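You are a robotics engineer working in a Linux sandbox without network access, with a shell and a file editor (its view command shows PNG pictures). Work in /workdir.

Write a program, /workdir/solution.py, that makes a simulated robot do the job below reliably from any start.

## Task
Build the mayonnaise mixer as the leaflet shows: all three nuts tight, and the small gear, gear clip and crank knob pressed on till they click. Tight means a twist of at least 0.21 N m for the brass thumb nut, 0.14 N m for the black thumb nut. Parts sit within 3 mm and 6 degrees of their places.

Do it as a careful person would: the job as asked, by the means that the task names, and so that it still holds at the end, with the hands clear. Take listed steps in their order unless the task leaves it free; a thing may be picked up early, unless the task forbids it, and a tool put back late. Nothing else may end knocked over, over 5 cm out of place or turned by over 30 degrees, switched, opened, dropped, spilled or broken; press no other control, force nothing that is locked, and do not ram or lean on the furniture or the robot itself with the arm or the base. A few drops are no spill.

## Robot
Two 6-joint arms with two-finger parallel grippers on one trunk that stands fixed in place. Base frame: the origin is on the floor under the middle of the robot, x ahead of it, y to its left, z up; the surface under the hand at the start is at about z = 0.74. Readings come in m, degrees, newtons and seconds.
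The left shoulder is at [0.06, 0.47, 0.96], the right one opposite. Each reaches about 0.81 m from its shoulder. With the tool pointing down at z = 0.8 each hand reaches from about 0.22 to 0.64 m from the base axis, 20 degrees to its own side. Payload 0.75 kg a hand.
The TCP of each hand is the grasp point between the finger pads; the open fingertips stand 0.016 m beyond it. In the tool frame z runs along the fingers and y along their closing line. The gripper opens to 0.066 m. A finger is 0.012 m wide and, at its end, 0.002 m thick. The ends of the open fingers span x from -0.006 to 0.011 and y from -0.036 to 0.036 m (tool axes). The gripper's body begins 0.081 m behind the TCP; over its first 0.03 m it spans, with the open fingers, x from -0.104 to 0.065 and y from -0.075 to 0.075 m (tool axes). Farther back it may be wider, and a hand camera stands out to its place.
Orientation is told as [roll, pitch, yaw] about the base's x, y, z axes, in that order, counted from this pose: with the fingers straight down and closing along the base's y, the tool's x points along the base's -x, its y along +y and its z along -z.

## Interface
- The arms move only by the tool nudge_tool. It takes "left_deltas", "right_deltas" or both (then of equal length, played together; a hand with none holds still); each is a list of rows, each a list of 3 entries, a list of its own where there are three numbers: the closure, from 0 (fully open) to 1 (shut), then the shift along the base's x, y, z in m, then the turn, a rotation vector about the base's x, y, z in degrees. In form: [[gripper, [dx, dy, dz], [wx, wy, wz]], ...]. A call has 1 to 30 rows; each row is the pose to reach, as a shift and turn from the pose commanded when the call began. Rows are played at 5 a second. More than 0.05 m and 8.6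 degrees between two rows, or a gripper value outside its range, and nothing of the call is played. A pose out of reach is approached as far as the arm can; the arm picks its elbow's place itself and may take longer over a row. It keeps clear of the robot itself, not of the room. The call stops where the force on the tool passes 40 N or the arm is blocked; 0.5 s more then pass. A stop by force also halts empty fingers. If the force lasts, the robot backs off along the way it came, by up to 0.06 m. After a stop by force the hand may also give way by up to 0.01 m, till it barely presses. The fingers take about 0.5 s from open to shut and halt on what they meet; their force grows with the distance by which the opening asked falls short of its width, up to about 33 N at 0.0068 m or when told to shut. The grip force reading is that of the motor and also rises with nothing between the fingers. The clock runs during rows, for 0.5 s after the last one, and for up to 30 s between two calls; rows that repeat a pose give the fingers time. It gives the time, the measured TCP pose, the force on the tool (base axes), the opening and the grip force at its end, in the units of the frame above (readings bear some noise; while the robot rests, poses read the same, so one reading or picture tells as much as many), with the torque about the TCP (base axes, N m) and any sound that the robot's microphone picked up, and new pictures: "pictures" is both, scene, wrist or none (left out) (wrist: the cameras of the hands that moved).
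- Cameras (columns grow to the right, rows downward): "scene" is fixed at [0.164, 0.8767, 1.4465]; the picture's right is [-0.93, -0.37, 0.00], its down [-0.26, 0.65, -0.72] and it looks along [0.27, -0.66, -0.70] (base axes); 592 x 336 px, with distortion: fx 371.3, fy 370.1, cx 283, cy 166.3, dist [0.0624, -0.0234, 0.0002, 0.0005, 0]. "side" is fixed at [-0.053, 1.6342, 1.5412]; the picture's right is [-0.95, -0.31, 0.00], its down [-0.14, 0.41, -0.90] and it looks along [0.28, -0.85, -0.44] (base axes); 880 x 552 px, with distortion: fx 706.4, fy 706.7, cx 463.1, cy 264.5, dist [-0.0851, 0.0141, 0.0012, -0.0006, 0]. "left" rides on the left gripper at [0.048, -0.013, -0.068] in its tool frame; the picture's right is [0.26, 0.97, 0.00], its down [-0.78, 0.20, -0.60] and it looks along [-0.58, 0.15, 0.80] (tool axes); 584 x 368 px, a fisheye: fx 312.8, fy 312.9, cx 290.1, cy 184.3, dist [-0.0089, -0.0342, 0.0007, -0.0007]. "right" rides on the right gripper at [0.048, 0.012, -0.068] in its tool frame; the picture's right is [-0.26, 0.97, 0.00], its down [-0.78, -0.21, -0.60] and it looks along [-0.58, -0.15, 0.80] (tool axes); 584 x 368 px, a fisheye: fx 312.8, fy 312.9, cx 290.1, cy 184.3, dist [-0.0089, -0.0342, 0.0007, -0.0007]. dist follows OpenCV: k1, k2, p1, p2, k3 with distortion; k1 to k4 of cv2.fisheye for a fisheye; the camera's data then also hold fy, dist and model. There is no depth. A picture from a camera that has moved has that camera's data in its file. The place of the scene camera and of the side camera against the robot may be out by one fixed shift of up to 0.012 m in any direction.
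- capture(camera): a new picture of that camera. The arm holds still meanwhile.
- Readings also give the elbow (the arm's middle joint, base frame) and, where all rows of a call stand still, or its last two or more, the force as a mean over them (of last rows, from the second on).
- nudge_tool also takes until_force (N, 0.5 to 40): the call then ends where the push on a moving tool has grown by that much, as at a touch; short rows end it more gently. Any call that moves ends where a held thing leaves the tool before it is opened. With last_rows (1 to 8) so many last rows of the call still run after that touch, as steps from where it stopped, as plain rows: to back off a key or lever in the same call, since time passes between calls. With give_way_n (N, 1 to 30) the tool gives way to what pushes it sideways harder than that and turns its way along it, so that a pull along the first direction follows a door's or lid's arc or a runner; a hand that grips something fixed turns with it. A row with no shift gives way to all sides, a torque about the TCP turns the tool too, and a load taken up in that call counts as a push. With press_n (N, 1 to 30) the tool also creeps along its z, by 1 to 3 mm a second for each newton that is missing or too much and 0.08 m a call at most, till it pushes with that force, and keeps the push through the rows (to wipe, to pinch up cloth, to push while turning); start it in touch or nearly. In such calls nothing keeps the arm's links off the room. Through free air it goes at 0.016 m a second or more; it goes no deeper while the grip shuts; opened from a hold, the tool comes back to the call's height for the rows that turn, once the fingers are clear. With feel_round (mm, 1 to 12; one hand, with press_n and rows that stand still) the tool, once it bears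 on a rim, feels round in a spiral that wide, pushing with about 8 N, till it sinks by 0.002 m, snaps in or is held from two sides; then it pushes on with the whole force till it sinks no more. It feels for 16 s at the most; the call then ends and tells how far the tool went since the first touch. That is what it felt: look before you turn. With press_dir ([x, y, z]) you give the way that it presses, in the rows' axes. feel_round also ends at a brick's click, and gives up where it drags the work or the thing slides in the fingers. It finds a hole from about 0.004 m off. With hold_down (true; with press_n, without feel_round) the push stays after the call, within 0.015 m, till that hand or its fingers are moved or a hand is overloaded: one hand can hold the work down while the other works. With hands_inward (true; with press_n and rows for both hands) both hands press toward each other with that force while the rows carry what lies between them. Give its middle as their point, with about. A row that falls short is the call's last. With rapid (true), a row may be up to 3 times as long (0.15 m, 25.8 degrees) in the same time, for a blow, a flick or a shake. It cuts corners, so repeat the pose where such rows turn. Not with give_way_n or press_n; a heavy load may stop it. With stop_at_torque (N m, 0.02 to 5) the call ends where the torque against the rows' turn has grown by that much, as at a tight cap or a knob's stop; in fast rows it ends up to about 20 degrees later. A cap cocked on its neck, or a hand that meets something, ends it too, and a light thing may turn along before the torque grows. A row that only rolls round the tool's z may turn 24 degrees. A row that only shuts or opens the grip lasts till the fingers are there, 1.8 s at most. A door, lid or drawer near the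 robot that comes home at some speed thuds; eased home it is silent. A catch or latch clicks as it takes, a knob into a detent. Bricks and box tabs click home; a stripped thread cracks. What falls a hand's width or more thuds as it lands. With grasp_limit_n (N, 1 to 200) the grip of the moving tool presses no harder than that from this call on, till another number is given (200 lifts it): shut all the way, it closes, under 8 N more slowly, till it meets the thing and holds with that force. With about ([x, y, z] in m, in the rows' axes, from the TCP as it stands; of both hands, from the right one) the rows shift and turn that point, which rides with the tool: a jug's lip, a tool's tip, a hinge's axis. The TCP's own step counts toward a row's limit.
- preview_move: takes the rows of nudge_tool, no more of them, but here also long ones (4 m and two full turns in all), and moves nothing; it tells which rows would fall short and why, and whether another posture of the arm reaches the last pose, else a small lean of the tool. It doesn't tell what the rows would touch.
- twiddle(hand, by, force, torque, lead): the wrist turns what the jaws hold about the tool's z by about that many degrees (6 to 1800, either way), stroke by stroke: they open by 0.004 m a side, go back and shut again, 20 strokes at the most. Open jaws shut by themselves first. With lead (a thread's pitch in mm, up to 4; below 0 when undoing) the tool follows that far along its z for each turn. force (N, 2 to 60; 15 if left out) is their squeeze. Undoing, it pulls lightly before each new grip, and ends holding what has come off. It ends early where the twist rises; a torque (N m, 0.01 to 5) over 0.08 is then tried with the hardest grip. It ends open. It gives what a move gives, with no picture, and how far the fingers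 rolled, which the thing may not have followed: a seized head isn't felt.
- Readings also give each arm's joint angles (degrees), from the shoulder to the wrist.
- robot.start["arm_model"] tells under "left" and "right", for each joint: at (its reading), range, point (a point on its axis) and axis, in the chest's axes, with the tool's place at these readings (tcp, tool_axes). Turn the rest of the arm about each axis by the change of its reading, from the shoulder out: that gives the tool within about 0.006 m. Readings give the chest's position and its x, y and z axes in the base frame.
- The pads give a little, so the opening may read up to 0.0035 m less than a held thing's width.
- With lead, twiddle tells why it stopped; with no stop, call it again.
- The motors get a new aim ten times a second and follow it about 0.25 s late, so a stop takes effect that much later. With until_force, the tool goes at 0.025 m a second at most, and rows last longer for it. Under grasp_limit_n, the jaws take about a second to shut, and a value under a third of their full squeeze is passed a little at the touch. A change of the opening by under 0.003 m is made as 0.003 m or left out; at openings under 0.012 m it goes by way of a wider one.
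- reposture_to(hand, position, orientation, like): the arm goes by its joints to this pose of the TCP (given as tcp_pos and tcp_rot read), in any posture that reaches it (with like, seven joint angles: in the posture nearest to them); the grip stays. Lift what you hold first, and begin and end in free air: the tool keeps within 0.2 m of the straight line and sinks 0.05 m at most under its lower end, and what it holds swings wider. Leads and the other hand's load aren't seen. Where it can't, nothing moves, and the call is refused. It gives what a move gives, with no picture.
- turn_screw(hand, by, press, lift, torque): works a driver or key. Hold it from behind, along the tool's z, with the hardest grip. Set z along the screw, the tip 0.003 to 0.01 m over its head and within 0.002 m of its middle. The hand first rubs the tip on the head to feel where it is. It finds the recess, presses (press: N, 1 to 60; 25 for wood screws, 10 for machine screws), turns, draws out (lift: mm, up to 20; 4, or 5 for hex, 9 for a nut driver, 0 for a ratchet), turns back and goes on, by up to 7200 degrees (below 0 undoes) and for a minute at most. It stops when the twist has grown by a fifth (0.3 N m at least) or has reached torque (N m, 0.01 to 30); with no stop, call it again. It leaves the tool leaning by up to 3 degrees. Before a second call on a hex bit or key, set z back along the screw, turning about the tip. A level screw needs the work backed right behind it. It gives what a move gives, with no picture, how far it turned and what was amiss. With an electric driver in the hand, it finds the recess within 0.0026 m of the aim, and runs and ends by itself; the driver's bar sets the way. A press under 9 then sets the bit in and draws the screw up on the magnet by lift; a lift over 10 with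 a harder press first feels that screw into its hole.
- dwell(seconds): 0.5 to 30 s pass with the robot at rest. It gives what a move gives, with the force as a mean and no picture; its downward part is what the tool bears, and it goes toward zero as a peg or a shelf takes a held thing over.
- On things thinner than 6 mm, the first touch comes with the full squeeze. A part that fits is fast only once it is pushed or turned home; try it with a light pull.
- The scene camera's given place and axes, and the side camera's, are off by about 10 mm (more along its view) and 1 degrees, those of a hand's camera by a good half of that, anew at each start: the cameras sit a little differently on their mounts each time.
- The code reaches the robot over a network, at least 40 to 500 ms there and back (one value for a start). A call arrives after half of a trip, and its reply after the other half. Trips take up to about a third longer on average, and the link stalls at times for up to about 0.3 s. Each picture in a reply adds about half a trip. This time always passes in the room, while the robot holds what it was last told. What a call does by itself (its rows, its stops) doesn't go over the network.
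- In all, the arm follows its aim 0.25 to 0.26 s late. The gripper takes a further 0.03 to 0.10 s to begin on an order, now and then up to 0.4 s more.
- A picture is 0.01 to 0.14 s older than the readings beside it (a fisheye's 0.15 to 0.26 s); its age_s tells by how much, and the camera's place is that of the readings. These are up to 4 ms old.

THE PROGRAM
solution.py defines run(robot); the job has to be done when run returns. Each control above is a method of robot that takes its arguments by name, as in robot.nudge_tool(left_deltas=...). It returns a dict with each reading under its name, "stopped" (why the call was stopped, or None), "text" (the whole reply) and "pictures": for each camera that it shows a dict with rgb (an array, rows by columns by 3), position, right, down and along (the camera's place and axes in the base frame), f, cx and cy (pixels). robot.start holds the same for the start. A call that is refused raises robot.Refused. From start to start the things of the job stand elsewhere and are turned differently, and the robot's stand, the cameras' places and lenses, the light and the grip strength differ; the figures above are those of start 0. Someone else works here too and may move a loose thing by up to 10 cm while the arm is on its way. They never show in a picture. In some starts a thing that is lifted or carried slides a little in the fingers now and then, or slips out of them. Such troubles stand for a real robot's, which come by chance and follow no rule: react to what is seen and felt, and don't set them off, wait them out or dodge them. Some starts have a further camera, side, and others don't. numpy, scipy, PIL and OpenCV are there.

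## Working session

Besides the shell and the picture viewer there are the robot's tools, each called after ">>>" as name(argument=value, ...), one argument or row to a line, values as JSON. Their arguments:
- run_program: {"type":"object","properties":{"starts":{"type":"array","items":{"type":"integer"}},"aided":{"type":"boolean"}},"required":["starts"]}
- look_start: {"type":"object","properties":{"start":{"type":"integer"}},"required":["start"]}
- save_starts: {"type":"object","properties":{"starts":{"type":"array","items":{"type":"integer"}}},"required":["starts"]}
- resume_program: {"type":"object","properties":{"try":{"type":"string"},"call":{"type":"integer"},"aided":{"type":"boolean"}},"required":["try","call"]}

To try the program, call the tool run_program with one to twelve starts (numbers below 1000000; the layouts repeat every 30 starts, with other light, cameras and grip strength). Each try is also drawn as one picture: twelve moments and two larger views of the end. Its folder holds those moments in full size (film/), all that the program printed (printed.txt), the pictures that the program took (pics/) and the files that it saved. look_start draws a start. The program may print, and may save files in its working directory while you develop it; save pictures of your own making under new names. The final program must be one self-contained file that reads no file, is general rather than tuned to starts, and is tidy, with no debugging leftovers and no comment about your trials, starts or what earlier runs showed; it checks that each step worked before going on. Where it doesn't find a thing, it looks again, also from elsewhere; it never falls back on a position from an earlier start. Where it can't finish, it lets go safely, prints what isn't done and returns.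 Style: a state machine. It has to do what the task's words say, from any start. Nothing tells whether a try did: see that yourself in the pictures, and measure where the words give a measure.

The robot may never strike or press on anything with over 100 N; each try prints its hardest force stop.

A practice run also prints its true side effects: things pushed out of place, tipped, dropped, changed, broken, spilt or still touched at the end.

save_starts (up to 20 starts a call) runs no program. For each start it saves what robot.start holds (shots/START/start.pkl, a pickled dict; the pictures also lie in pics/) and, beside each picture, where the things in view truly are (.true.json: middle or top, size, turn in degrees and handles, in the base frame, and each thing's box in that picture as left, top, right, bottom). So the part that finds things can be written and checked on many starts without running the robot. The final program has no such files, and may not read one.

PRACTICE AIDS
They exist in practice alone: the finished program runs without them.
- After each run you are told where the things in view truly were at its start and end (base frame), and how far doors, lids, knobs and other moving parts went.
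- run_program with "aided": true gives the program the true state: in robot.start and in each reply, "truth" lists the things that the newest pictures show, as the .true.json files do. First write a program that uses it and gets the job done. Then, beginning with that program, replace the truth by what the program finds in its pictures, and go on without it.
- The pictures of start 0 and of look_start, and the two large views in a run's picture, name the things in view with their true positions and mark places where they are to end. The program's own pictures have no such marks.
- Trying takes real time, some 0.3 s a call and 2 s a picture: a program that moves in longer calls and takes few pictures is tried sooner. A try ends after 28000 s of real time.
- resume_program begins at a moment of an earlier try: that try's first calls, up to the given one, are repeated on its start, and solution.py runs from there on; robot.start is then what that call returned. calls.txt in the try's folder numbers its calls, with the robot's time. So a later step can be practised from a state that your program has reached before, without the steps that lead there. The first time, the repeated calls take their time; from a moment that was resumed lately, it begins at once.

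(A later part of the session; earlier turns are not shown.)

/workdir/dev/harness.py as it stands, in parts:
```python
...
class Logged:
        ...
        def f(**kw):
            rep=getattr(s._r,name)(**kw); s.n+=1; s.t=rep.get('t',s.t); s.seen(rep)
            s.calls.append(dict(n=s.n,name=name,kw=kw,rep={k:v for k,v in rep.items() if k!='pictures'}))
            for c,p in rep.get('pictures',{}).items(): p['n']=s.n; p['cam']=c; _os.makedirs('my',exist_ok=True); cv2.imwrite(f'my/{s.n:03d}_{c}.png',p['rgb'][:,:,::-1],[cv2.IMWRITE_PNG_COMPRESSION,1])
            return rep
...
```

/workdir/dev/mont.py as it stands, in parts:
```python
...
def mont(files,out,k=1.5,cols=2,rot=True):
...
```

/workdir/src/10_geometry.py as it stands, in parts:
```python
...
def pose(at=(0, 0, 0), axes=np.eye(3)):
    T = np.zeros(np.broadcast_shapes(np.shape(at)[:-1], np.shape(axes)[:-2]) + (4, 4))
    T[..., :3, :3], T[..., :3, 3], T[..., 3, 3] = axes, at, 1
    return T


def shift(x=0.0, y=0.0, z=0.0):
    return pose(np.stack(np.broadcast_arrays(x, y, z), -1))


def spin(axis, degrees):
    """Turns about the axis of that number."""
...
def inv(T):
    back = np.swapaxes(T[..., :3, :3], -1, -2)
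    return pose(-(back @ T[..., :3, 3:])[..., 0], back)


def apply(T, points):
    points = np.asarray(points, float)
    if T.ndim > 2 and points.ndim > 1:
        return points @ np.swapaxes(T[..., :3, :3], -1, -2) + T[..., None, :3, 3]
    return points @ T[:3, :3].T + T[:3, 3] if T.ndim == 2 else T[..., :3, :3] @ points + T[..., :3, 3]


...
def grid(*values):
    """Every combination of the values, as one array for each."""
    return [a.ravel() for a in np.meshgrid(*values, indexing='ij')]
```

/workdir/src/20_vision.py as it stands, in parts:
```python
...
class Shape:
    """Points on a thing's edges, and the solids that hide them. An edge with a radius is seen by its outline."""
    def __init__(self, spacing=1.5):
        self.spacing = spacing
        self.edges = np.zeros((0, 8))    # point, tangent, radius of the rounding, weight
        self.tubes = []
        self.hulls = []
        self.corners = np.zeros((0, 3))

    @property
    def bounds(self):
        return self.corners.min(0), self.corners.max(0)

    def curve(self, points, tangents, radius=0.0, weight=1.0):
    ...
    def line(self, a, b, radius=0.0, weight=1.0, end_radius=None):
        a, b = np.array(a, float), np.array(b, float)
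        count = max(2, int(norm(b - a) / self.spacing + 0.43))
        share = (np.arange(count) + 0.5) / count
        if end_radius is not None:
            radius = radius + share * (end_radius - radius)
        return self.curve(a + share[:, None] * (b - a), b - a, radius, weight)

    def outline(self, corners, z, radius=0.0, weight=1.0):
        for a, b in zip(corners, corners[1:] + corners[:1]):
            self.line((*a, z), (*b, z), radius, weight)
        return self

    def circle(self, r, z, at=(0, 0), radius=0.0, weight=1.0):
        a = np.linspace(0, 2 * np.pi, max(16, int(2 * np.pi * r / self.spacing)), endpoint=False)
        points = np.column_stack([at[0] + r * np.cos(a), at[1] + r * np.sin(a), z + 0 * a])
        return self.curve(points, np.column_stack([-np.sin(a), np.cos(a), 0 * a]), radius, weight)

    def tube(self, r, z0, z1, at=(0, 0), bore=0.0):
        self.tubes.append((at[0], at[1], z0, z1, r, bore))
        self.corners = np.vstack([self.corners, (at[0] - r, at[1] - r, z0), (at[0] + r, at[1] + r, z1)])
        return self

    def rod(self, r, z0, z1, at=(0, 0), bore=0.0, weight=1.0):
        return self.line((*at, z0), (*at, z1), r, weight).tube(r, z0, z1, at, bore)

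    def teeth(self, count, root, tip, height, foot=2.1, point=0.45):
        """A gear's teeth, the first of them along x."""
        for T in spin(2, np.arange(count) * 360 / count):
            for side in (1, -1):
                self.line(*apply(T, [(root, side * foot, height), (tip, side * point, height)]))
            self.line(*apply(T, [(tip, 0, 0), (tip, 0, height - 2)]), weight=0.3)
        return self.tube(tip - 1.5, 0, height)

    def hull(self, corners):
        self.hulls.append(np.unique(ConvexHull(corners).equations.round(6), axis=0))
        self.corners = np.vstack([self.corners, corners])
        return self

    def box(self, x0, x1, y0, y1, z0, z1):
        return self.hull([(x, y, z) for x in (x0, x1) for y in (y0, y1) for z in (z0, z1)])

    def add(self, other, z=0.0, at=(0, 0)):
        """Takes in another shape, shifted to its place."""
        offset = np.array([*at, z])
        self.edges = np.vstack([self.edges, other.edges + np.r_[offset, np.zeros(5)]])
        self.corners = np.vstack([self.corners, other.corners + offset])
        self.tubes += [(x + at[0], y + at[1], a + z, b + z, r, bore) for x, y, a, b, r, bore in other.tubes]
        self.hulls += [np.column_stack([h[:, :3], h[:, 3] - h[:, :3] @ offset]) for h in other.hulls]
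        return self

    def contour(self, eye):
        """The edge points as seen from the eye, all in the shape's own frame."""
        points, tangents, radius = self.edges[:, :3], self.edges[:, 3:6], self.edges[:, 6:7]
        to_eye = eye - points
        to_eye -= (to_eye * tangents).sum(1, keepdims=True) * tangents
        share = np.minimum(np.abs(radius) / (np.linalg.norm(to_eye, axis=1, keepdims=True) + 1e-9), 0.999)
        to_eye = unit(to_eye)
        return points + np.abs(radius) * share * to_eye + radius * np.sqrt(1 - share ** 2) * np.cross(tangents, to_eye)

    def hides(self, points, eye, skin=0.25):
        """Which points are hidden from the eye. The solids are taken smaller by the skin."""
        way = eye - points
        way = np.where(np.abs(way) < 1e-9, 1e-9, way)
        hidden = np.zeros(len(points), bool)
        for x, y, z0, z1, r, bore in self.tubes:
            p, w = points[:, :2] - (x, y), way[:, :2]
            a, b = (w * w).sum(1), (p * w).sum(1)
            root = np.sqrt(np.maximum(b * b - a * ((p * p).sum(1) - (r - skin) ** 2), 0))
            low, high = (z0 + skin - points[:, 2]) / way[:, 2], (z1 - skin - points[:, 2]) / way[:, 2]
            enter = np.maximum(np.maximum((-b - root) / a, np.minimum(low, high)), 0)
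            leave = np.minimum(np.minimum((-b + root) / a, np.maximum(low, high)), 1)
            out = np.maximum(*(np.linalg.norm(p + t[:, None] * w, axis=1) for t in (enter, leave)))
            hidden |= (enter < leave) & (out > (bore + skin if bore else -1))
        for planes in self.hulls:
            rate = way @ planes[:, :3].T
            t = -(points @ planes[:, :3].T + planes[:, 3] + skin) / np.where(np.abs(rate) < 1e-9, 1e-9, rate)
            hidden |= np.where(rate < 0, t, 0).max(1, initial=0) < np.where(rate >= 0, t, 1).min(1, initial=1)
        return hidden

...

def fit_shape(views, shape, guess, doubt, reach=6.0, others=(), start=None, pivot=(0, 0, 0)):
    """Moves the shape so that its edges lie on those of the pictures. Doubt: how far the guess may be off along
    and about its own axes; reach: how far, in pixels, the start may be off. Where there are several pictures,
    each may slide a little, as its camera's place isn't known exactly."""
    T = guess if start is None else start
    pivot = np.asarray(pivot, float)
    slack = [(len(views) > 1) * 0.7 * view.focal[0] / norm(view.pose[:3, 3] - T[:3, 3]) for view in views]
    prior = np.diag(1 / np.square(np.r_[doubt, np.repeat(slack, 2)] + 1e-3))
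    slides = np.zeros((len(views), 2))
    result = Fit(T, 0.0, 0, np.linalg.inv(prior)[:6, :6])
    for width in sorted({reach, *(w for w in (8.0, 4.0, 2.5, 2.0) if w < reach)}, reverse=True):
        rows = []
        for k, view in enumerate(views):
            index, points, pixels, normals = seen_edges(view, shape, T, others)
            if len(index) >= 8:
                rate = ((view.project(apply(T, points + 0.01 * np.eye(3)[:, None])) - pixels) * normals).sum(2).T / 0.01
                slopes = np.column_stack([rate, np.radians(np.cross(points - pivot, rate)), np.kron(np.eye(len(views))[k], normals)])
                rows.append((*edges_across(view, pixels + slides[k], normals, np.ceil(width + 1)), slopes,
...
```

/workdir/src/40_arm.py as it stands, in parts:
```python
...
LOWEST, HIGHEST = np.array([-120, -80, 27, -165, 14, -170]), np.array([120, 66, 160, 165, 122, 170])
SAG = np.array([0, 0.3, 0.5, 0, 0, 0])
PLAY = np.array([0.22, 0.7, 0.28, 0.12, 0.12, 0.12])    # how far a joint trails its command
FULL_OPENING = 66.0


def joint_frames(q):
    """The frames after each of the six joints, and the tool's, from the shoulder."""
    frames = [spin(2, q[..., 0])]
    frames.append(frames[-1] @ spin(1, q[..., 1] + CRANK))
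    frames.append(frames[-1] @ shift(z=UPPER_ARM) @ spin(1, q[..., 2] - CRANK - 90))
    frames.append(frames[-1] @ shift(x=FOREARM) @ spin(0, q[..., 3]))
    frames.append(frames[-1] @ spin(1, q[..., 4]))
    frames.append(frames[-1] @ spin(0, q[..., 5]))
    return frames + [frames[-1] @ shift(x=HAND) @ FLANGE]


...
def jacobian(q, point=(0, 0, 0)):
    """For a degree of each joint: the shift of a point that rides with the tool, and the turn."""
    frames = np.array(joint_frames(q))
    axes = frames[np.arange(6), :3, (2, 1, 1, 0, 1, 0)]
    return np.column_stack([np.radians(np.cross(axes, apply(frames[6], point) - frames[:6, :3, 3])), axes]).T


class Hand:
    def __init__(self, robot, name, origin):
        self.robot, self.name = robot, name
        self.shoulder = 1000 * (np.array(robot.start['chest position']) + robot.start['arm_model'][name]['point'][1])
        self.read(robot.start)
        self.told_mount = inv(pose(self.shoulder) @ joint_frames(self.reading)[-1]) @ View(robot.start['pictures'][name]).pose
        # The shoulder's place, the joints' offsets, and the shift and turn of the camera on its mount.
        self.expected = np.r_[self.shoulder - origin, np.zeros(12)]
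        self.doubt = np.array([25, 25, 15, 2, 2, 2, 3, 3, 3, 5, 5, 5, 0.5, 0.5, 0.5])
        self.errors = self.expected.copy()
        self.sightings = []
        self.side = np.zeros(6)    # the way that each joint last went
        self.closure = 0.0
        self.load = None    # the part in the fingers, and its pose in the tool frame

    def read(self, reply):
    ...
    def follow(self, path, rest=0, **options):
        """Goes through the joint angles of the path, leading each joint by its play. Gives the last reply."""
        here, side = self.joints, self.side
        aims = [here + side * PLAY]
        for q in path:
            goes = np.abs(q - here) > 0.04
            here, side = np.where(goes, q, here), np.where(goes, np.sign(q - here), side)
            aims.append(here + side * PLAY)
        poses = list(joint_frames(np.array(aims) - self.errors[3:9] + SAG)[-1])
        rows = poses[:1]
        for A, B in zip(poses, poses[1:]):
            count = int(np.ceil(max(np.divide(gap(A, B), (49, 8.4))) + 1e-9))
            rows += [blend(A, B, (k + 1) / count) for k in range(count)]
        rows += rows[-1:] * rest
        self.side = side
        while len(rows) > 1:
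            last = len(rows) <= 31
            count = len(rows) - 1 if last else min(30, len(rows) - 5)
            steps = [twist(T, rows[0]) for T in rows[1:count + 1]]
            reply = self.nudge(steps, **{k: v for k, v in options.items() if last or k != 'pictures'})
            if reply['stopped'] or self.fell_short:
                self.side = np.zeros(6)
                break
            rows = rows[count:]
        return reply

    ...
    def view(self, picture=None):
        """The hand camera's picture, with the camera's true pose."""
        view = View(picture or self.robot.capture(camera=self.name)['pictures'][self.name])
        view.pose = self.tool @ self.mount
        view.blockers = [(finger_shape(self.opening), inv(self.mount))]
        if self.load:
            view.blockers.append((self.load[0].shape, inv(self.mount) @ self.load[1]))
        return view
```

View /workdir/v/a.png

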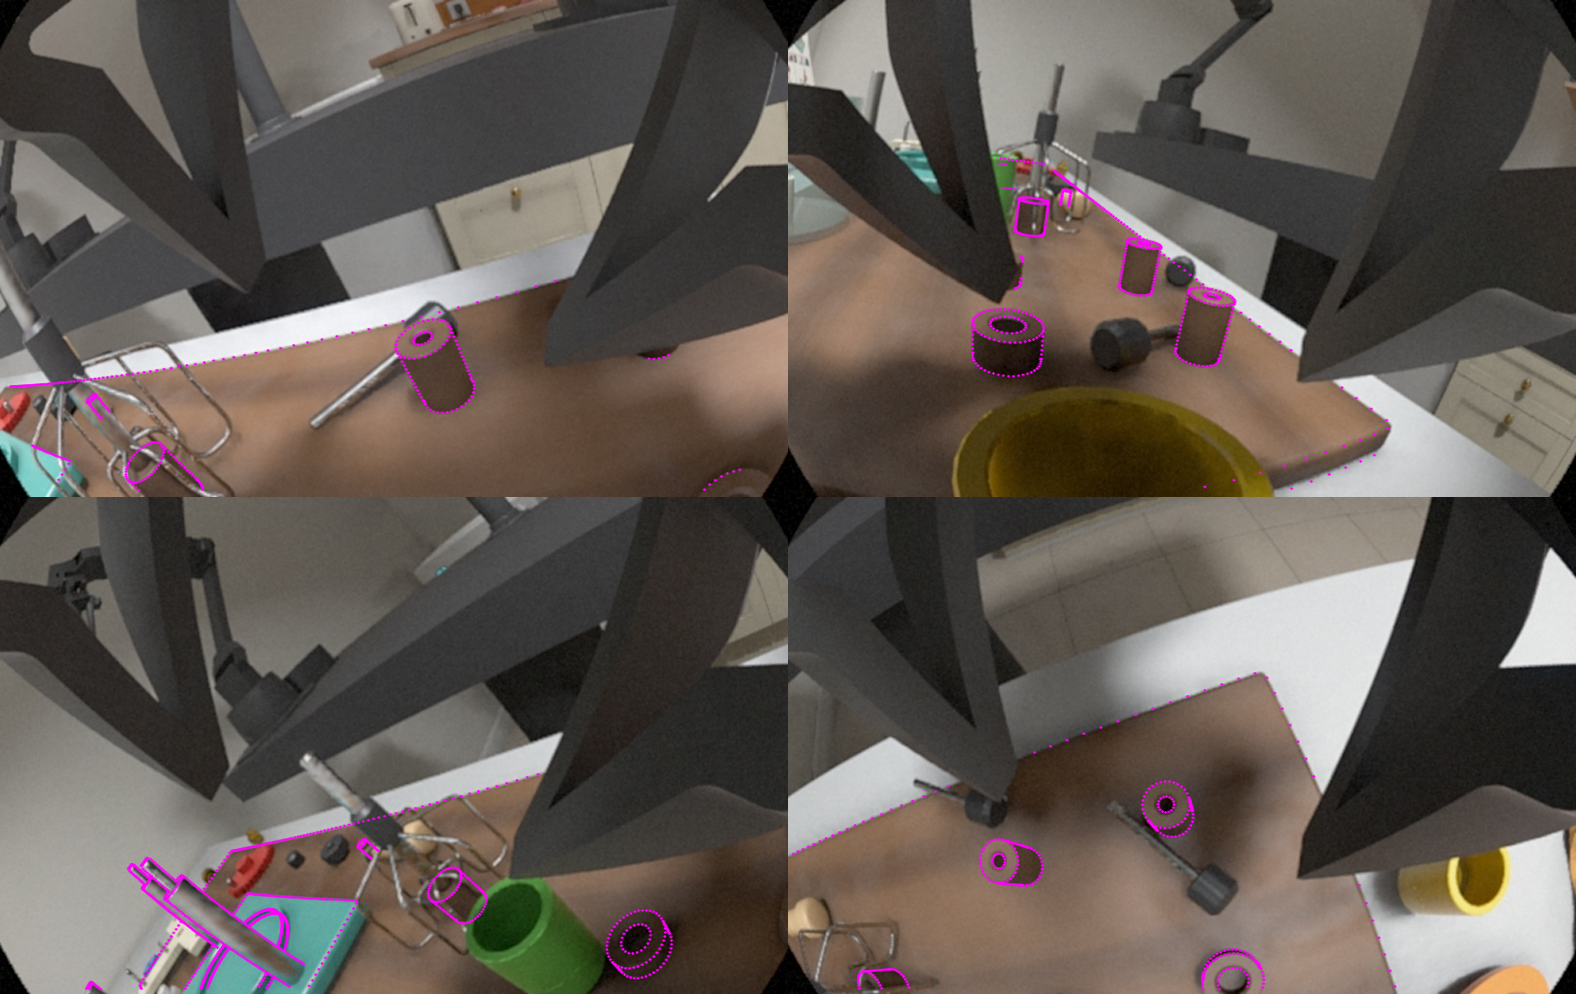

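```bash
cd /workdir && python3 - <<'E'
import re
p='src/20_vision.py'; s=open(p).read()
s=s.replace('''        self.tubes = []
        self.hulls = []
''','''        self.tubes = []
        self.hulls = []
''')
s=s.replace('''    def tube(self, r, z0, z1, at=(0, 0), bore=0.0):
        self.tubes.append((at[0], at[1], z0, z1, r, bore))
        self.corners = np.vstack([self.corners, (at[0] - r, at[1] - r, z0), (at[0] + r, at[1] + r, z1)])
        return self
''','''    def tube(self, r, z0, z1, at=(0, 0), bore=0.0, opaque=True):
        self.tubes.append((at[0], at[1], z0, z1, r, bore, opaque))
        a, z = grid(np.linspace(0, 2 * np.pi, 8 if r < 10 else 16, endpoint=False), np.linspace(z0, z1, 2 + int((z1 - z0) / 30)))
        self.skin = np.vstack([self.skin, np.column_stack([at[0] + r * np.cos(a), at[1] + r * np.sin(a), z])])
        return self
''')
s=s.replace('''        self.corners = np.zeros((0, 3))

    @property
    def bounds(self):
        return self.corners.min(0), self.corners.max(0)
''','''        self.skin = np.zeros((0, 3))    # points on the outside of the solids
''')
s=s.replace("return self.tube(tip - 1.5, 0, height)","return self.tube(tip - 1.5, 0, height).tube(tip, 0, height, opaque=False)")
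s=s.replace("self.corners = np.vstack([self.corners, corners])","self.skin = np.vstack([self.skin, corners])")
a=s.index("    def add(self, other"); b=s.index("    def contour(")
s=s[:a]+'''    def add(self, other, T=np.eye(4)):
        """Takes in another shape that stands upright at that pose."""
        R = T[:3, :3]
        self.edges = np.vstack([self.edges, np.column_stack([apply(T, other.edges[:, :3]), other.edges[:, 3:6] @ R.T, other.edges[:, 6:]])])
        self.skin = np.vstack([self.skin, apply(T, other.skin)])
        for x, y, z0, z1, *rest in other.tubes:
            foot = apply(T, (x, y, z0))
            self.tubes.append((*foot, foot[2] + z1 - z0, *rest))
        self.hulls += [planes @ inv(T) for planes in other.hulls]
        return self

'''+s[b:]
s=s.replace('''        for x, y, z0, z1, r, bore in self.tubes:
            p, w =''','''        for x, y, z0, z1, r, bore, _ in (tube for tube in self.tubes if tube[6]):
            p, w =''')
s=s.replace('''        for x, y, z0, z1, r, bore in self.tubes:
            out = np.hypot''','''        for x, y, z0, z1, r, bore, _ in self.tubes:
            out = np.hypot''')
s=s.replace('''start=None, pivot=(0, 0, 0)):
    """Moves the shape so that its edges lie on those of the pictures. Doubt: how far the guess may be off along
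    and about its own axes; reach:''','''start=None, pivot=(0, 0, 0), axes=np.eye(3)):
    """Moves the shape so that its edges lie on those of the pictures. Doubt: how far the guess may be off along
    and about the given axes of its own; reach:''')
s=s.replace('''    slides = np.zeros((len(views), 2))
''','''    prior[:6, :6] = np.kron(np.eye(2), axes) @ prior[:6, :6] @ np.kron(np.eye(2), axes.T)
    slides = np.zeros((len(views), 2))
''')
open(p,'w').write(s)

p='src/40_arm.py'; s=open(p).read()
s=s.replace('''SAG = np.array([0, 0.3, 0.5, 0, 0, 0])
PLAY = np.array([0.22, 0.7, 0.28, 0.12, 0.12, 0.12])    # how far a joint trails its command
''','''PLAY = np.array([0.29, 0.07, 0.18, 0.12, 0.13, 0.25])    # how far a joint trails its command,
DRAG = np.array([0, 0.08, 0.057, 0, 0, 0])    # and how much further for the weight that it bears
SAG = np.array([0, 0.145, 0.096, 0.3, 0.3, 0])
''')
s=s.replace('''class Hand:
''','''def command_for(q, side):
    """The command that brings the joints to q from that side."""
    lever = jacobian(q, (0, 0, -160))[2]
    return q + SAG * lever + side * (PLAY + DRAG * np.abs(lever))


class Hand:
''')
s=s.replace("aims = [here + side * PLAY]","aims = [command_for(here, side)]").replace("aims.append(here + side * PLAY)","aims.append(command_for(here, side))").replace("np.array(aims) - self.errors[3:9] + SAG","np.array(aims) - self.errors[3:9]")
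s=s.replace('''        self.load = None    # the part in the fingers, and its pose in the tool frame
''','''        self.load = None    # the shape in the fingers, and its pose in the tool frame
''').replace("view.blockers.append((self.load[0].shape,","view.blockers.append((self.load[0],")
open(p,'w').write(s)
E
cat > src/30_shapes.py <<'E'
# ----------------------------------------------------------------------------
# The shapes of the gripper, the mixer's base and what stands round it.
# ----------------------------------------------------------------------------
FINGERTIP = 16.0
POSTS = ((-15, 85), (-15, -85), (93.8, 0))
TABLE_TOP, BASE_TOP, POST_TOP, STUD_TOP = -12.0, 16.0, 107.5, 128.5


def finger_shape(opening):
    """Both fingers in the tool frame, as they look."""
    s = Shape()
    for side in (1, -1):
        def at(x, y, z):
            return np.array([x, side * (y + opening / 2), z])
        near, far, near_out, far_out = at(8.9, -0.2, 14.4), at(-1, -0.2, 14.4), at(8.9, 1.4, 14.4), at(-1, 1.4, 14.4)
        knee, knee_out, back = at(16.4, 3.9, -24), at(16.4, 18.9, -24), at(-20.3, 5.1, -40)
        s.line(near, far, weight=2).line(near_out, knee_out).line(far, back).line(near, knee, weight=0.5)
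        s.hull([near, far, near_out, far_out, knee, knee_out, back, at(-31, 8, -70), at(-31, 32, -70),
                at(19, 8, -70), at(19, 32, -70)])
        s.hull([at(x, y, z) for x, z in ((16, -24), (23, -31), (26.5, -40), (25, -52), (10, -60), (5, -30))
                for y in (4.5, 25)])
    return s


def gripper_points(opening):
    """Points on the outside of the gripper in the tool frame, each with the room that it needs round it."""
    points = []
    for z in (16, 12, 7, 1, -7, -15, -24, -33, -43, -55, -68):
        x0, x1, y0, y1, room = (np.interp(-z, (-16, 0, 24, 40, 70), ends) for ends in (
            (-6, -7, -15, -21, -31), (9, 12, 16.5, 26.5, 26.5), (0, 0, 4, 5, 8), (2, 8, 19, 27, 40), (0, 0, 1, 2, 4)))
        points += [(x, side * (y + opening / 2), z, room) for x in (x0, (x0 + x1) / 2, x1) for y in (y0, y1) for side in (1, -1)]
    for xs, ys, zs in (((-28, 0, 28), np.linspace(-75, 75, 7), (-83, -112)), ((-104, -80, -55), (-24, 0, 24), (-83, -130)),
                       ((34, 64), (-33, 0, 33), (-62, -98)), ((-35, 35), (-35, 35), (-145, -180, -215))):
        points += zip(*grid(xs, ys, zs, [8]))
    return np.array(points)


def base_shape():
    s = Shape(4.0).outline([(-74, -104.2), (114.2, -104.2), (114.2, 104.2), (-74, 104.2)], BASE_TOP)
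    s.box(-74, 114.2, -104.2, 104.2, 0, BASE_TOP).tube(60.3, BASE_TOP, 21.7, bore=56.9)
    s.spacing = 2.5
    s.circle(56.9, 21.7, weight=0.5).circle(60.3, 21.7, weight=0.5).circle(56.9, BASE_TOP, weight=0.5).circle(60.3, BASE_TOP, weight=0.5)
    s.spacing = 1.5
    for at in POSTS:
        s.rod(8.7, BASE_TOP, POST_TOP, at, weight=0.5).circle(8.7, POST_TOP, at)
    for at in POSTS[:2]:
        s.rod(3.75, POST_TOP, STUD_TOP - 1, at).circle(3.05, STUD_TOP, at, weight=0.5)
    return s


def tray_shape():
    s = Shape(8.0).box(-169.3, 129.3, -399.3, 399.3, TABLE_TOP, -1.2)
    for z in (-1.2, TABLE_TOP):
        s.outline([(-169.3, -399.3), (129.3, -399.3), (129.3, 399.3), (-169.3, 399.3)], z)
    return s


def stand_shapes():
    """The holders on the tray."""
    stands = [(x, y, r, h) for x, r, h in ((-54.7, 10.8, 11.1), (-121.7, 8.1, 23.1)) for y in (275, 340)]
    stands += [(-79.8, 180, 9.9, 21.1), (-125, 65, 3.9, 14.5)]
    return [Shape().rod(r, 0, h, (x, y), weight=0.5).circle(r, h, (x, y), weight=0.5) for x, y, r, h in stands]


def furniture(robot_at):
    """What the hands keep clear of besides the parts: table, tray, base, holders, leaflet, and the robot's plate."""
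    leaflet = Shape().hull([(x, y, z) for x, z in ((190, -12), (270, 270), (400, 270), (400, -12)) for y in (-330, 330)])
    shapes = [Shape().box(-900, 600, -1200, 1200, -200, TABLE_TOP), Shape().box(-170, 130, -400, 400, -200, 0), BASE, *STANDS, leaflet]
    return [(shape, np.eye(4)) for shape in shapes] + [(Shape().box(-300, 172, -610, 610, 600, 845), pose(robot_at))]


BASE, STANDS = base_shape(), stand_shapes()
FIXTURE = tray_shape().add(BASE)


E
cat > src/35_parts.py <<'E'
# ----------------------------------------------------------------------------
# The parts: how they look, where the fingers may take them, and where they go.
# ----------------------------------------------------------------------------
@dataclass
class Grip:
    pose: np.ndarray    # of the tool, in the part's frame
    touch: np.ndarray    # the point between the pads, in the part's frame
    width: float
    opening: float
    cost: float


def grips(touch, width, ways=(0,), most_lean=64, cost=0.0, depths=(11, 7, 4), slacks=(14, 6)):
    """The ways to take a part at one spot: closing across each of these ways, leaning, more or less deep."""
    leans = [lean for lean in (0, 6, 12, 20, 28, 36, 44, 52, 60, 68, 76, 84, 92) if lean <= most_lean]
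    return [Grip(pose(touch) @ spin(2, way) @ spin(1, 180 + lean) @ shift(x=-1, z=depth - FINGERTIP), np.array(touch, float),
                 width, min(width + slack, FULL_OPENING), cost + (lean / 50) ** 2 + 2 / depth + 3 / slack)
            for way in ways for lean in sorted({*leans, *(-a for a in leans)}) for depth in depths for slack in slacks]


class Part:
    """A kind of part. Its frame has z along its axis, from its lower end."""

    def __init__(self, name, shape, grips, period=0.0):
        self.name, self.shape, self.grips, self.period = name, shape, grips, period
        self.height = shape.skin[:, 2].max()
        self.middle = np.array([0, 0, self.height / 2])
        self.spins = spin(2, np.arange(0, 360, period or 15))    # turns that leave it the same


def jar():
    s = Shape(3).circle(55.2, 74).circle(51.2, 74).circle(51.2, 3.2).circle(55.2, 0, weight=0.5).line((0, 0, 0), (0, 0, 74), 55.2)
    s.tube(55.2, 0, 74, bore=51.2, opaque=False).tube(55.2, 0, 3.2, opaque=False)
    s.spacing = 1
    s.rod(9.05, 3.2, 25.3).circle(9.05, 25.3).circle(6.1, 25.3).circle(9.05, 3.2, weight=0.5)
    return Part('jar', s, grips((53.2, 0, 62), 4, (90, 270), 44, depths=(12,), slacks=(20,)))


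def beater():
    s = Shape(1).rod(3.75, 76.9, 109.5).circle(2.75, 111).rod(3.75, 0, 57.6, weight=0.4).tube(2.75, 109, 111)
    s.rod(6.8, 57.6, 76.9).circle(6.8, 76.9).circle(6.8, 57.6, weight=0.5).tube(36, 5, 52, opaque=False)
    s.spacing = 2.5
    for T in spin(2, np.arange(6) * 60):
        for a, b in (((6, 0, 59.9), (33.2, 0, 49.7)), ((35.2, 0, 44.7), (35.2, 0, 8.4)), ((32.2, 0, 5.4), (22, 0, 5.4))):
            s.line(*apply(T, [a, b]), 0.9, weight=0.5)
    return Part('beater', s, grips((0, 0, 70), 13.6, (0, 15, 30, 45), depths=(7,), slacks=(16,)), 60)


def collar():
    s = Shape(2.5).circle(58.2, 13.4).circle(44.1, 13.4).circle(58.2, 6.9).circle(44.1, 0, weight=0.6).circle(49, 0, weight=0.5)
    s.tube(58.2, 6.9, 13.4, bore=44.1).tube(49, 0, 8, bore=44.1)
    return Part('collar', s, grips((51.1, 0, 10), 14.1, (90, 270), 44, depths=(7, 4)))


def deck():
    corners = [(-45.1, -100.2), (12.1, -100.2), (12.1, -22.1), (114.2, -22.1), (114.2, 22.1), (12.1, 22.1), (12.1, 100.2), (-45.1, 100.2)]
    s = Shape(2.5).outline(corners, 9.8).outline(corners, 0, weight=0.4).box(-45.1, 12.1, -100.2, 100.2, 0, 9.8).box(7, 114.2, -22.1, 22.1, 0, 9.8)
    s.spacing = 1.2
    for side in (1, -1):
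        s.circle(8, 9.8, (-15, side * 85)).circle(15, 9.8, (-28, side * 24)).circle(8.65, 9.8, (-28, side * 24))
    s.circle(8, 9.8)
    for x, top in ((33.1, 28), (93.8, 42)):
        s.rod(3.85, 9.8, top - 1, (x, 0)).circle(3.15, top, (x, 0), weight=0.5)
    across_bar = [grip for y in (38, -38) for grip in grips((-16.5, y, 5), 57.2, (90, 270), 52, 0.5, (9,), (14,))]
    return Part('deck', s, grips((26, 0, 5), 44.2, (0, 180), 52, depths=(9,)) + across_bar, 360)


def nut(name, r):
    s = Shape(1).circle(r, 15).circle(r, 5.5).rod(r, 5.5, 15).circle(4.35, 15)
    s.rod(8.5, 0, 5.5, weight=0.5).circle(8.5, 0, weight=0.5).circle(4.35, 0, weight=0.5)
    return Part(name, s, grips((0, 0, 10.5), 2 * r, most_lean=92, depths=(7, 4)))


def small_gear():
    s = Shape(1).teeth(10, 9.6, 15, 10, 2.2, 0.6).rod(8.4, 10, 20.2).circle(8.4, 20.2)
    return Part('small gear', s, grips((0, 0, 16.5), 16.8, (0, 18), depths=(4,), slacks=(16, 8))
                + grips((0, 0, 7), 28.8, (0,), depths=(5,)), 36)


def middle_gear():
    s = Shape(1.3).teeth(16, 17, 22.3, 9.7, 2.1, 0.56).circle(4.35, 9.7, weight=2)
    return Part('middle gear', s, grips((0, 0, 6.5), 44, (11.25,), depths=(4,)), 22.5)


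def clip():
    s = Shape(0.8).rod(8.5, 0, 11.8).circle(8.5, 0).circle(8.5, 11.8).circle(6.5, 13.9).tube(6.5, 11, 13.9).circle(4, 0, weight=0.5)
    return Part('clip', s, grips((0, 0, 8.5), 17, depths=(6, 4)))


def large_gear():
    s = Shape(2).teeth(32, 37.5, 42.4, 10, 2.1, 0.6)
    s.spacing = 1
    s.rod(11.8, 10, 22).circle(11.8, 22).circle(11.8, 10, weight=0.5).circle(4.4, 22).rod(4.1, 10, 21, CRANK_PIN).circle(3.6, 21.6, CRANK_PIN)
    return Part('large gear', s, grips((0, 0, 18), 23.6, range(0, 360, 15), depths=(4.5,), slacks=(12,)), 360)


def knob():
    s = Shape(1).rod(8.5, 0, 30).line((0, 0, 30), (0, 0, 36), 8.5, end_radius=11.5).rod(11.5, 36, 49.5).tube(8.5, 29, 37)
    s.circle(8.5, 0).circle(5.5, 0).circle(11.5, 36, weight=0.5).circle(9.8, 49.5, radius=1.7).tube(9.8, 49, 50).tube(9.8, 49, 51.2, opaque=False)
    return Part('knob', s, grips((0, 0, 42), 23, most_lean=92) + grips((0, 0, 21), 17, most_lean=92, cost=0.3, depths=(6,)))


def dripper(name):
    s = Shape(1.3).rod(14.9, 11.1, 53.6).circle(14.9, 53.6).circle(11.5, 53.6).circle(14.9, 11.1).rod(4.9, 0, 11.1).circle(4.9, 0)
    return Part(name, s, grips((0, 0, 42), 29.8, most_lean=92, depths=(11, 7)) + grips((0, 0, 26), 29.8, most_lean=92, cost=0.3, depths=(9,)))


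def needle():
    s = Shape(1).rod(1.6, 0, 46.7, weight=0.7).rod(7.8, 46.7, 58.2).circle(7.8, 46.7).circle(7.8, 58.2, weight=0.7)
    s.circle(5.8, 60.1, weight=0.7).tube(5.8, 57, 60.1)
    return Part('needle', s, grips((0, 0, 53), 15.6, most_lean=92, depths=(7, 4.5)))


CRANK_PIN = (29.1, 0)
PARTS = {part.name: part for part in (
    jar(), beater(), collar(), deck(), nut('brass nut', 14.7), small_gear(), middle_gear(), clip(), large_gear(),
    nut('black nut', 13.3), knob(), dripper('oil dripper'), dripper('lemon dripper'), needle())}


E
sed -i 's/^FULL_OPENING = 66.0$//' src/40_arm.py && sed -i 's/^FINGERTIP = 16.0$/FINGERTIP, FULL_OPENING = 16.0, 66.0/' src/30_shapes.py && python3 - <<'E'
s=open('/workdir/src/40_arm.py').read().replace('\n\n\n\ndef joint_frames','\n\n\ndef joint_frames'); open('/workdir/src/40_arm.py','w').write(s)
E
python3 - <<'E'
import json
for s in (0,5,24):
    d=json.load(open(f'/workdir/shots/{s}/pics/000_scene.true.json'))
    print({k:v for k,v in d.items() if k!='things'}); print(d['things'][0]); 
    print([(t['name'],t['yaw'],t['tilt'],t['size']) for t in d['things'] if t['tilt']>2])
E
ls /workdir/runs/004_start0/pics | head -30
```

```text
{'time_s': 0.0}
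{'name': 'mixer jar', 'centre': [0.525, 0.238, 0.789], 'size': [0.109, 0.109, 0.075], 'yaw': -90.0, 'tilt': 0, 'foot_top_z': [0.752, 0.827], 'box': [225, 120, 270, 168]}
[('drip needle', 47.0, 83, [0.016, 0.016, 0.06]), ('drip needle', 17.0, 83, [0.016, 0.016, 0.06]), ('brass thumb nut', 66.0, 23, [0.03, 0.03, 0.015]), ('crank knob', 117.0, 84, [0.023, 0.023, 0.052])]
{'time_s': 0.0}
{'name': 'mixer jar', 'centre': [0.525, 0.088, 0.789], 'size': [0.109, 0.109, 0.075], 'yaw': -90.0, 'tilt': 0, 'foot_top_z': [0.752, 0.827], 'box': [234, 129, 255, 165]}
[('middle gear', -67.0, 23, [0.044, 0.044, 0.01]), ('drip needle', -145.0, 83, [0.016, 0.016, 0.06]), ('drip needle', 98.0, 83, [0.016, 0.016, 0.06]), ('brass thumb nut', -7.0, 57, [0.03, 0.03, 0.015]), ('crank knob', 70.0, 85, [0.023, 0.023, 0.052])]
{'time_s': 0.0}
{'name': 'mixer jar', 'centre': [0.65, 0.232, 0.789], 'size': [0.109, 0.109, 0.075], 'yaw': -157.0, 'tilt': 0, 'foot_top_z': [0.752, 0.827], 'box': [210, 172, 249, 216]}
[('splash collar', -55.0, 9, [0.116, 0.116, 0.014]), ('oil dripper', -16.0, 90, [0.03, 0.03, 0.053]), ('drip needle', -16.0, 79, [0.016, 0.016, 0.06]), ('drip needle', -93.0, 83, [0.016, 0.016, 0.06])]
000_left.json
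000_left.png
000_right.json
000_right.png
000_scene.json
000_scene.png
000_side.json
000_side.png
002_left.json
002_left.png
004_left.json
004_left.png
005_left.json
005_left.png
006_left.json
006_left.png
008_left.json
008_left.png
009_left.json
009_left.png
010_left.json
010_left.png
012_left.json
012_left.png
013_left.json
013_left.png
```

```bash
cd /workdir && python3 - <<'E'
import cv2,glob,numpy as np,sys
sys.path.insert(0,'dev'); from mont import mont
fs=sorted(glob.glob('runs/00[34]_start0/pics/*_left.png')+glob.glob('runs/00[34]_start0/pics/*_right.png'))
mont(fs[:42],'v/a.png',0.4,7,True); print(len(fs),[ (i,f[5:8]+f.split('/')[-1][:5]) for i,f in enumerate(fs[:42])])
E
```

```text
22 [(0, '003000_l'), (1, '003000_r'), (2, '003002_r'), (3, '003003_r'), (4, '003005_r'), (5, '003006_r'), (6, '003007_r'), (7, '003009_r'), (8, '003010_r'), (9, '003011_r'), (10, '003013_r'), (11, '004000_l'), (12, '004000_r'), (13, '004002_l'), (14, '004004_l'), (15, '004005_l'), (16, '004006_l'), (17, '004008_l'), (18, '004009_l'), (19, '004010_l'), (20, '004012_l'), (21, '004013_l')]
```

View /workdir/v/a.png

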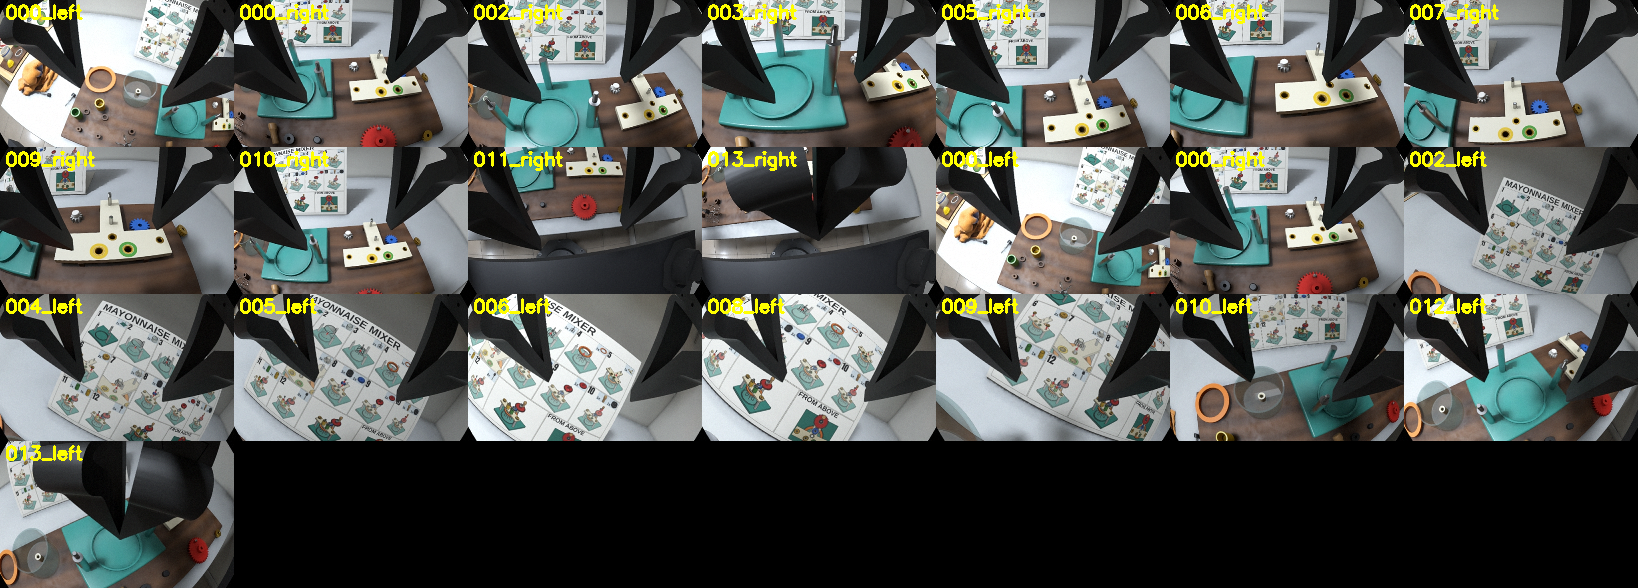

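```bash
cd /workdir && python3 - <<'E'
import cv2,numpy as np
ims=[cv2.imread(f'runs/004_start0/pics/{n}_left.png')[::-1,::-1] for n in ('006','008')]
a=cv2.resize(ims[0][90:368,90:420],None,fx=2.6,fy=2.6,interpolation=cv2.INTER_CUBIC); b=cv2.resize(ims[1][90:368,40:370],None,fx=2.6,fy=2.6,interpolation=cv2.INTER_CUBIC)
cv2.imwrite('v/a.png',np.hstack([a,b]))
E
```

```text
(no output)
```

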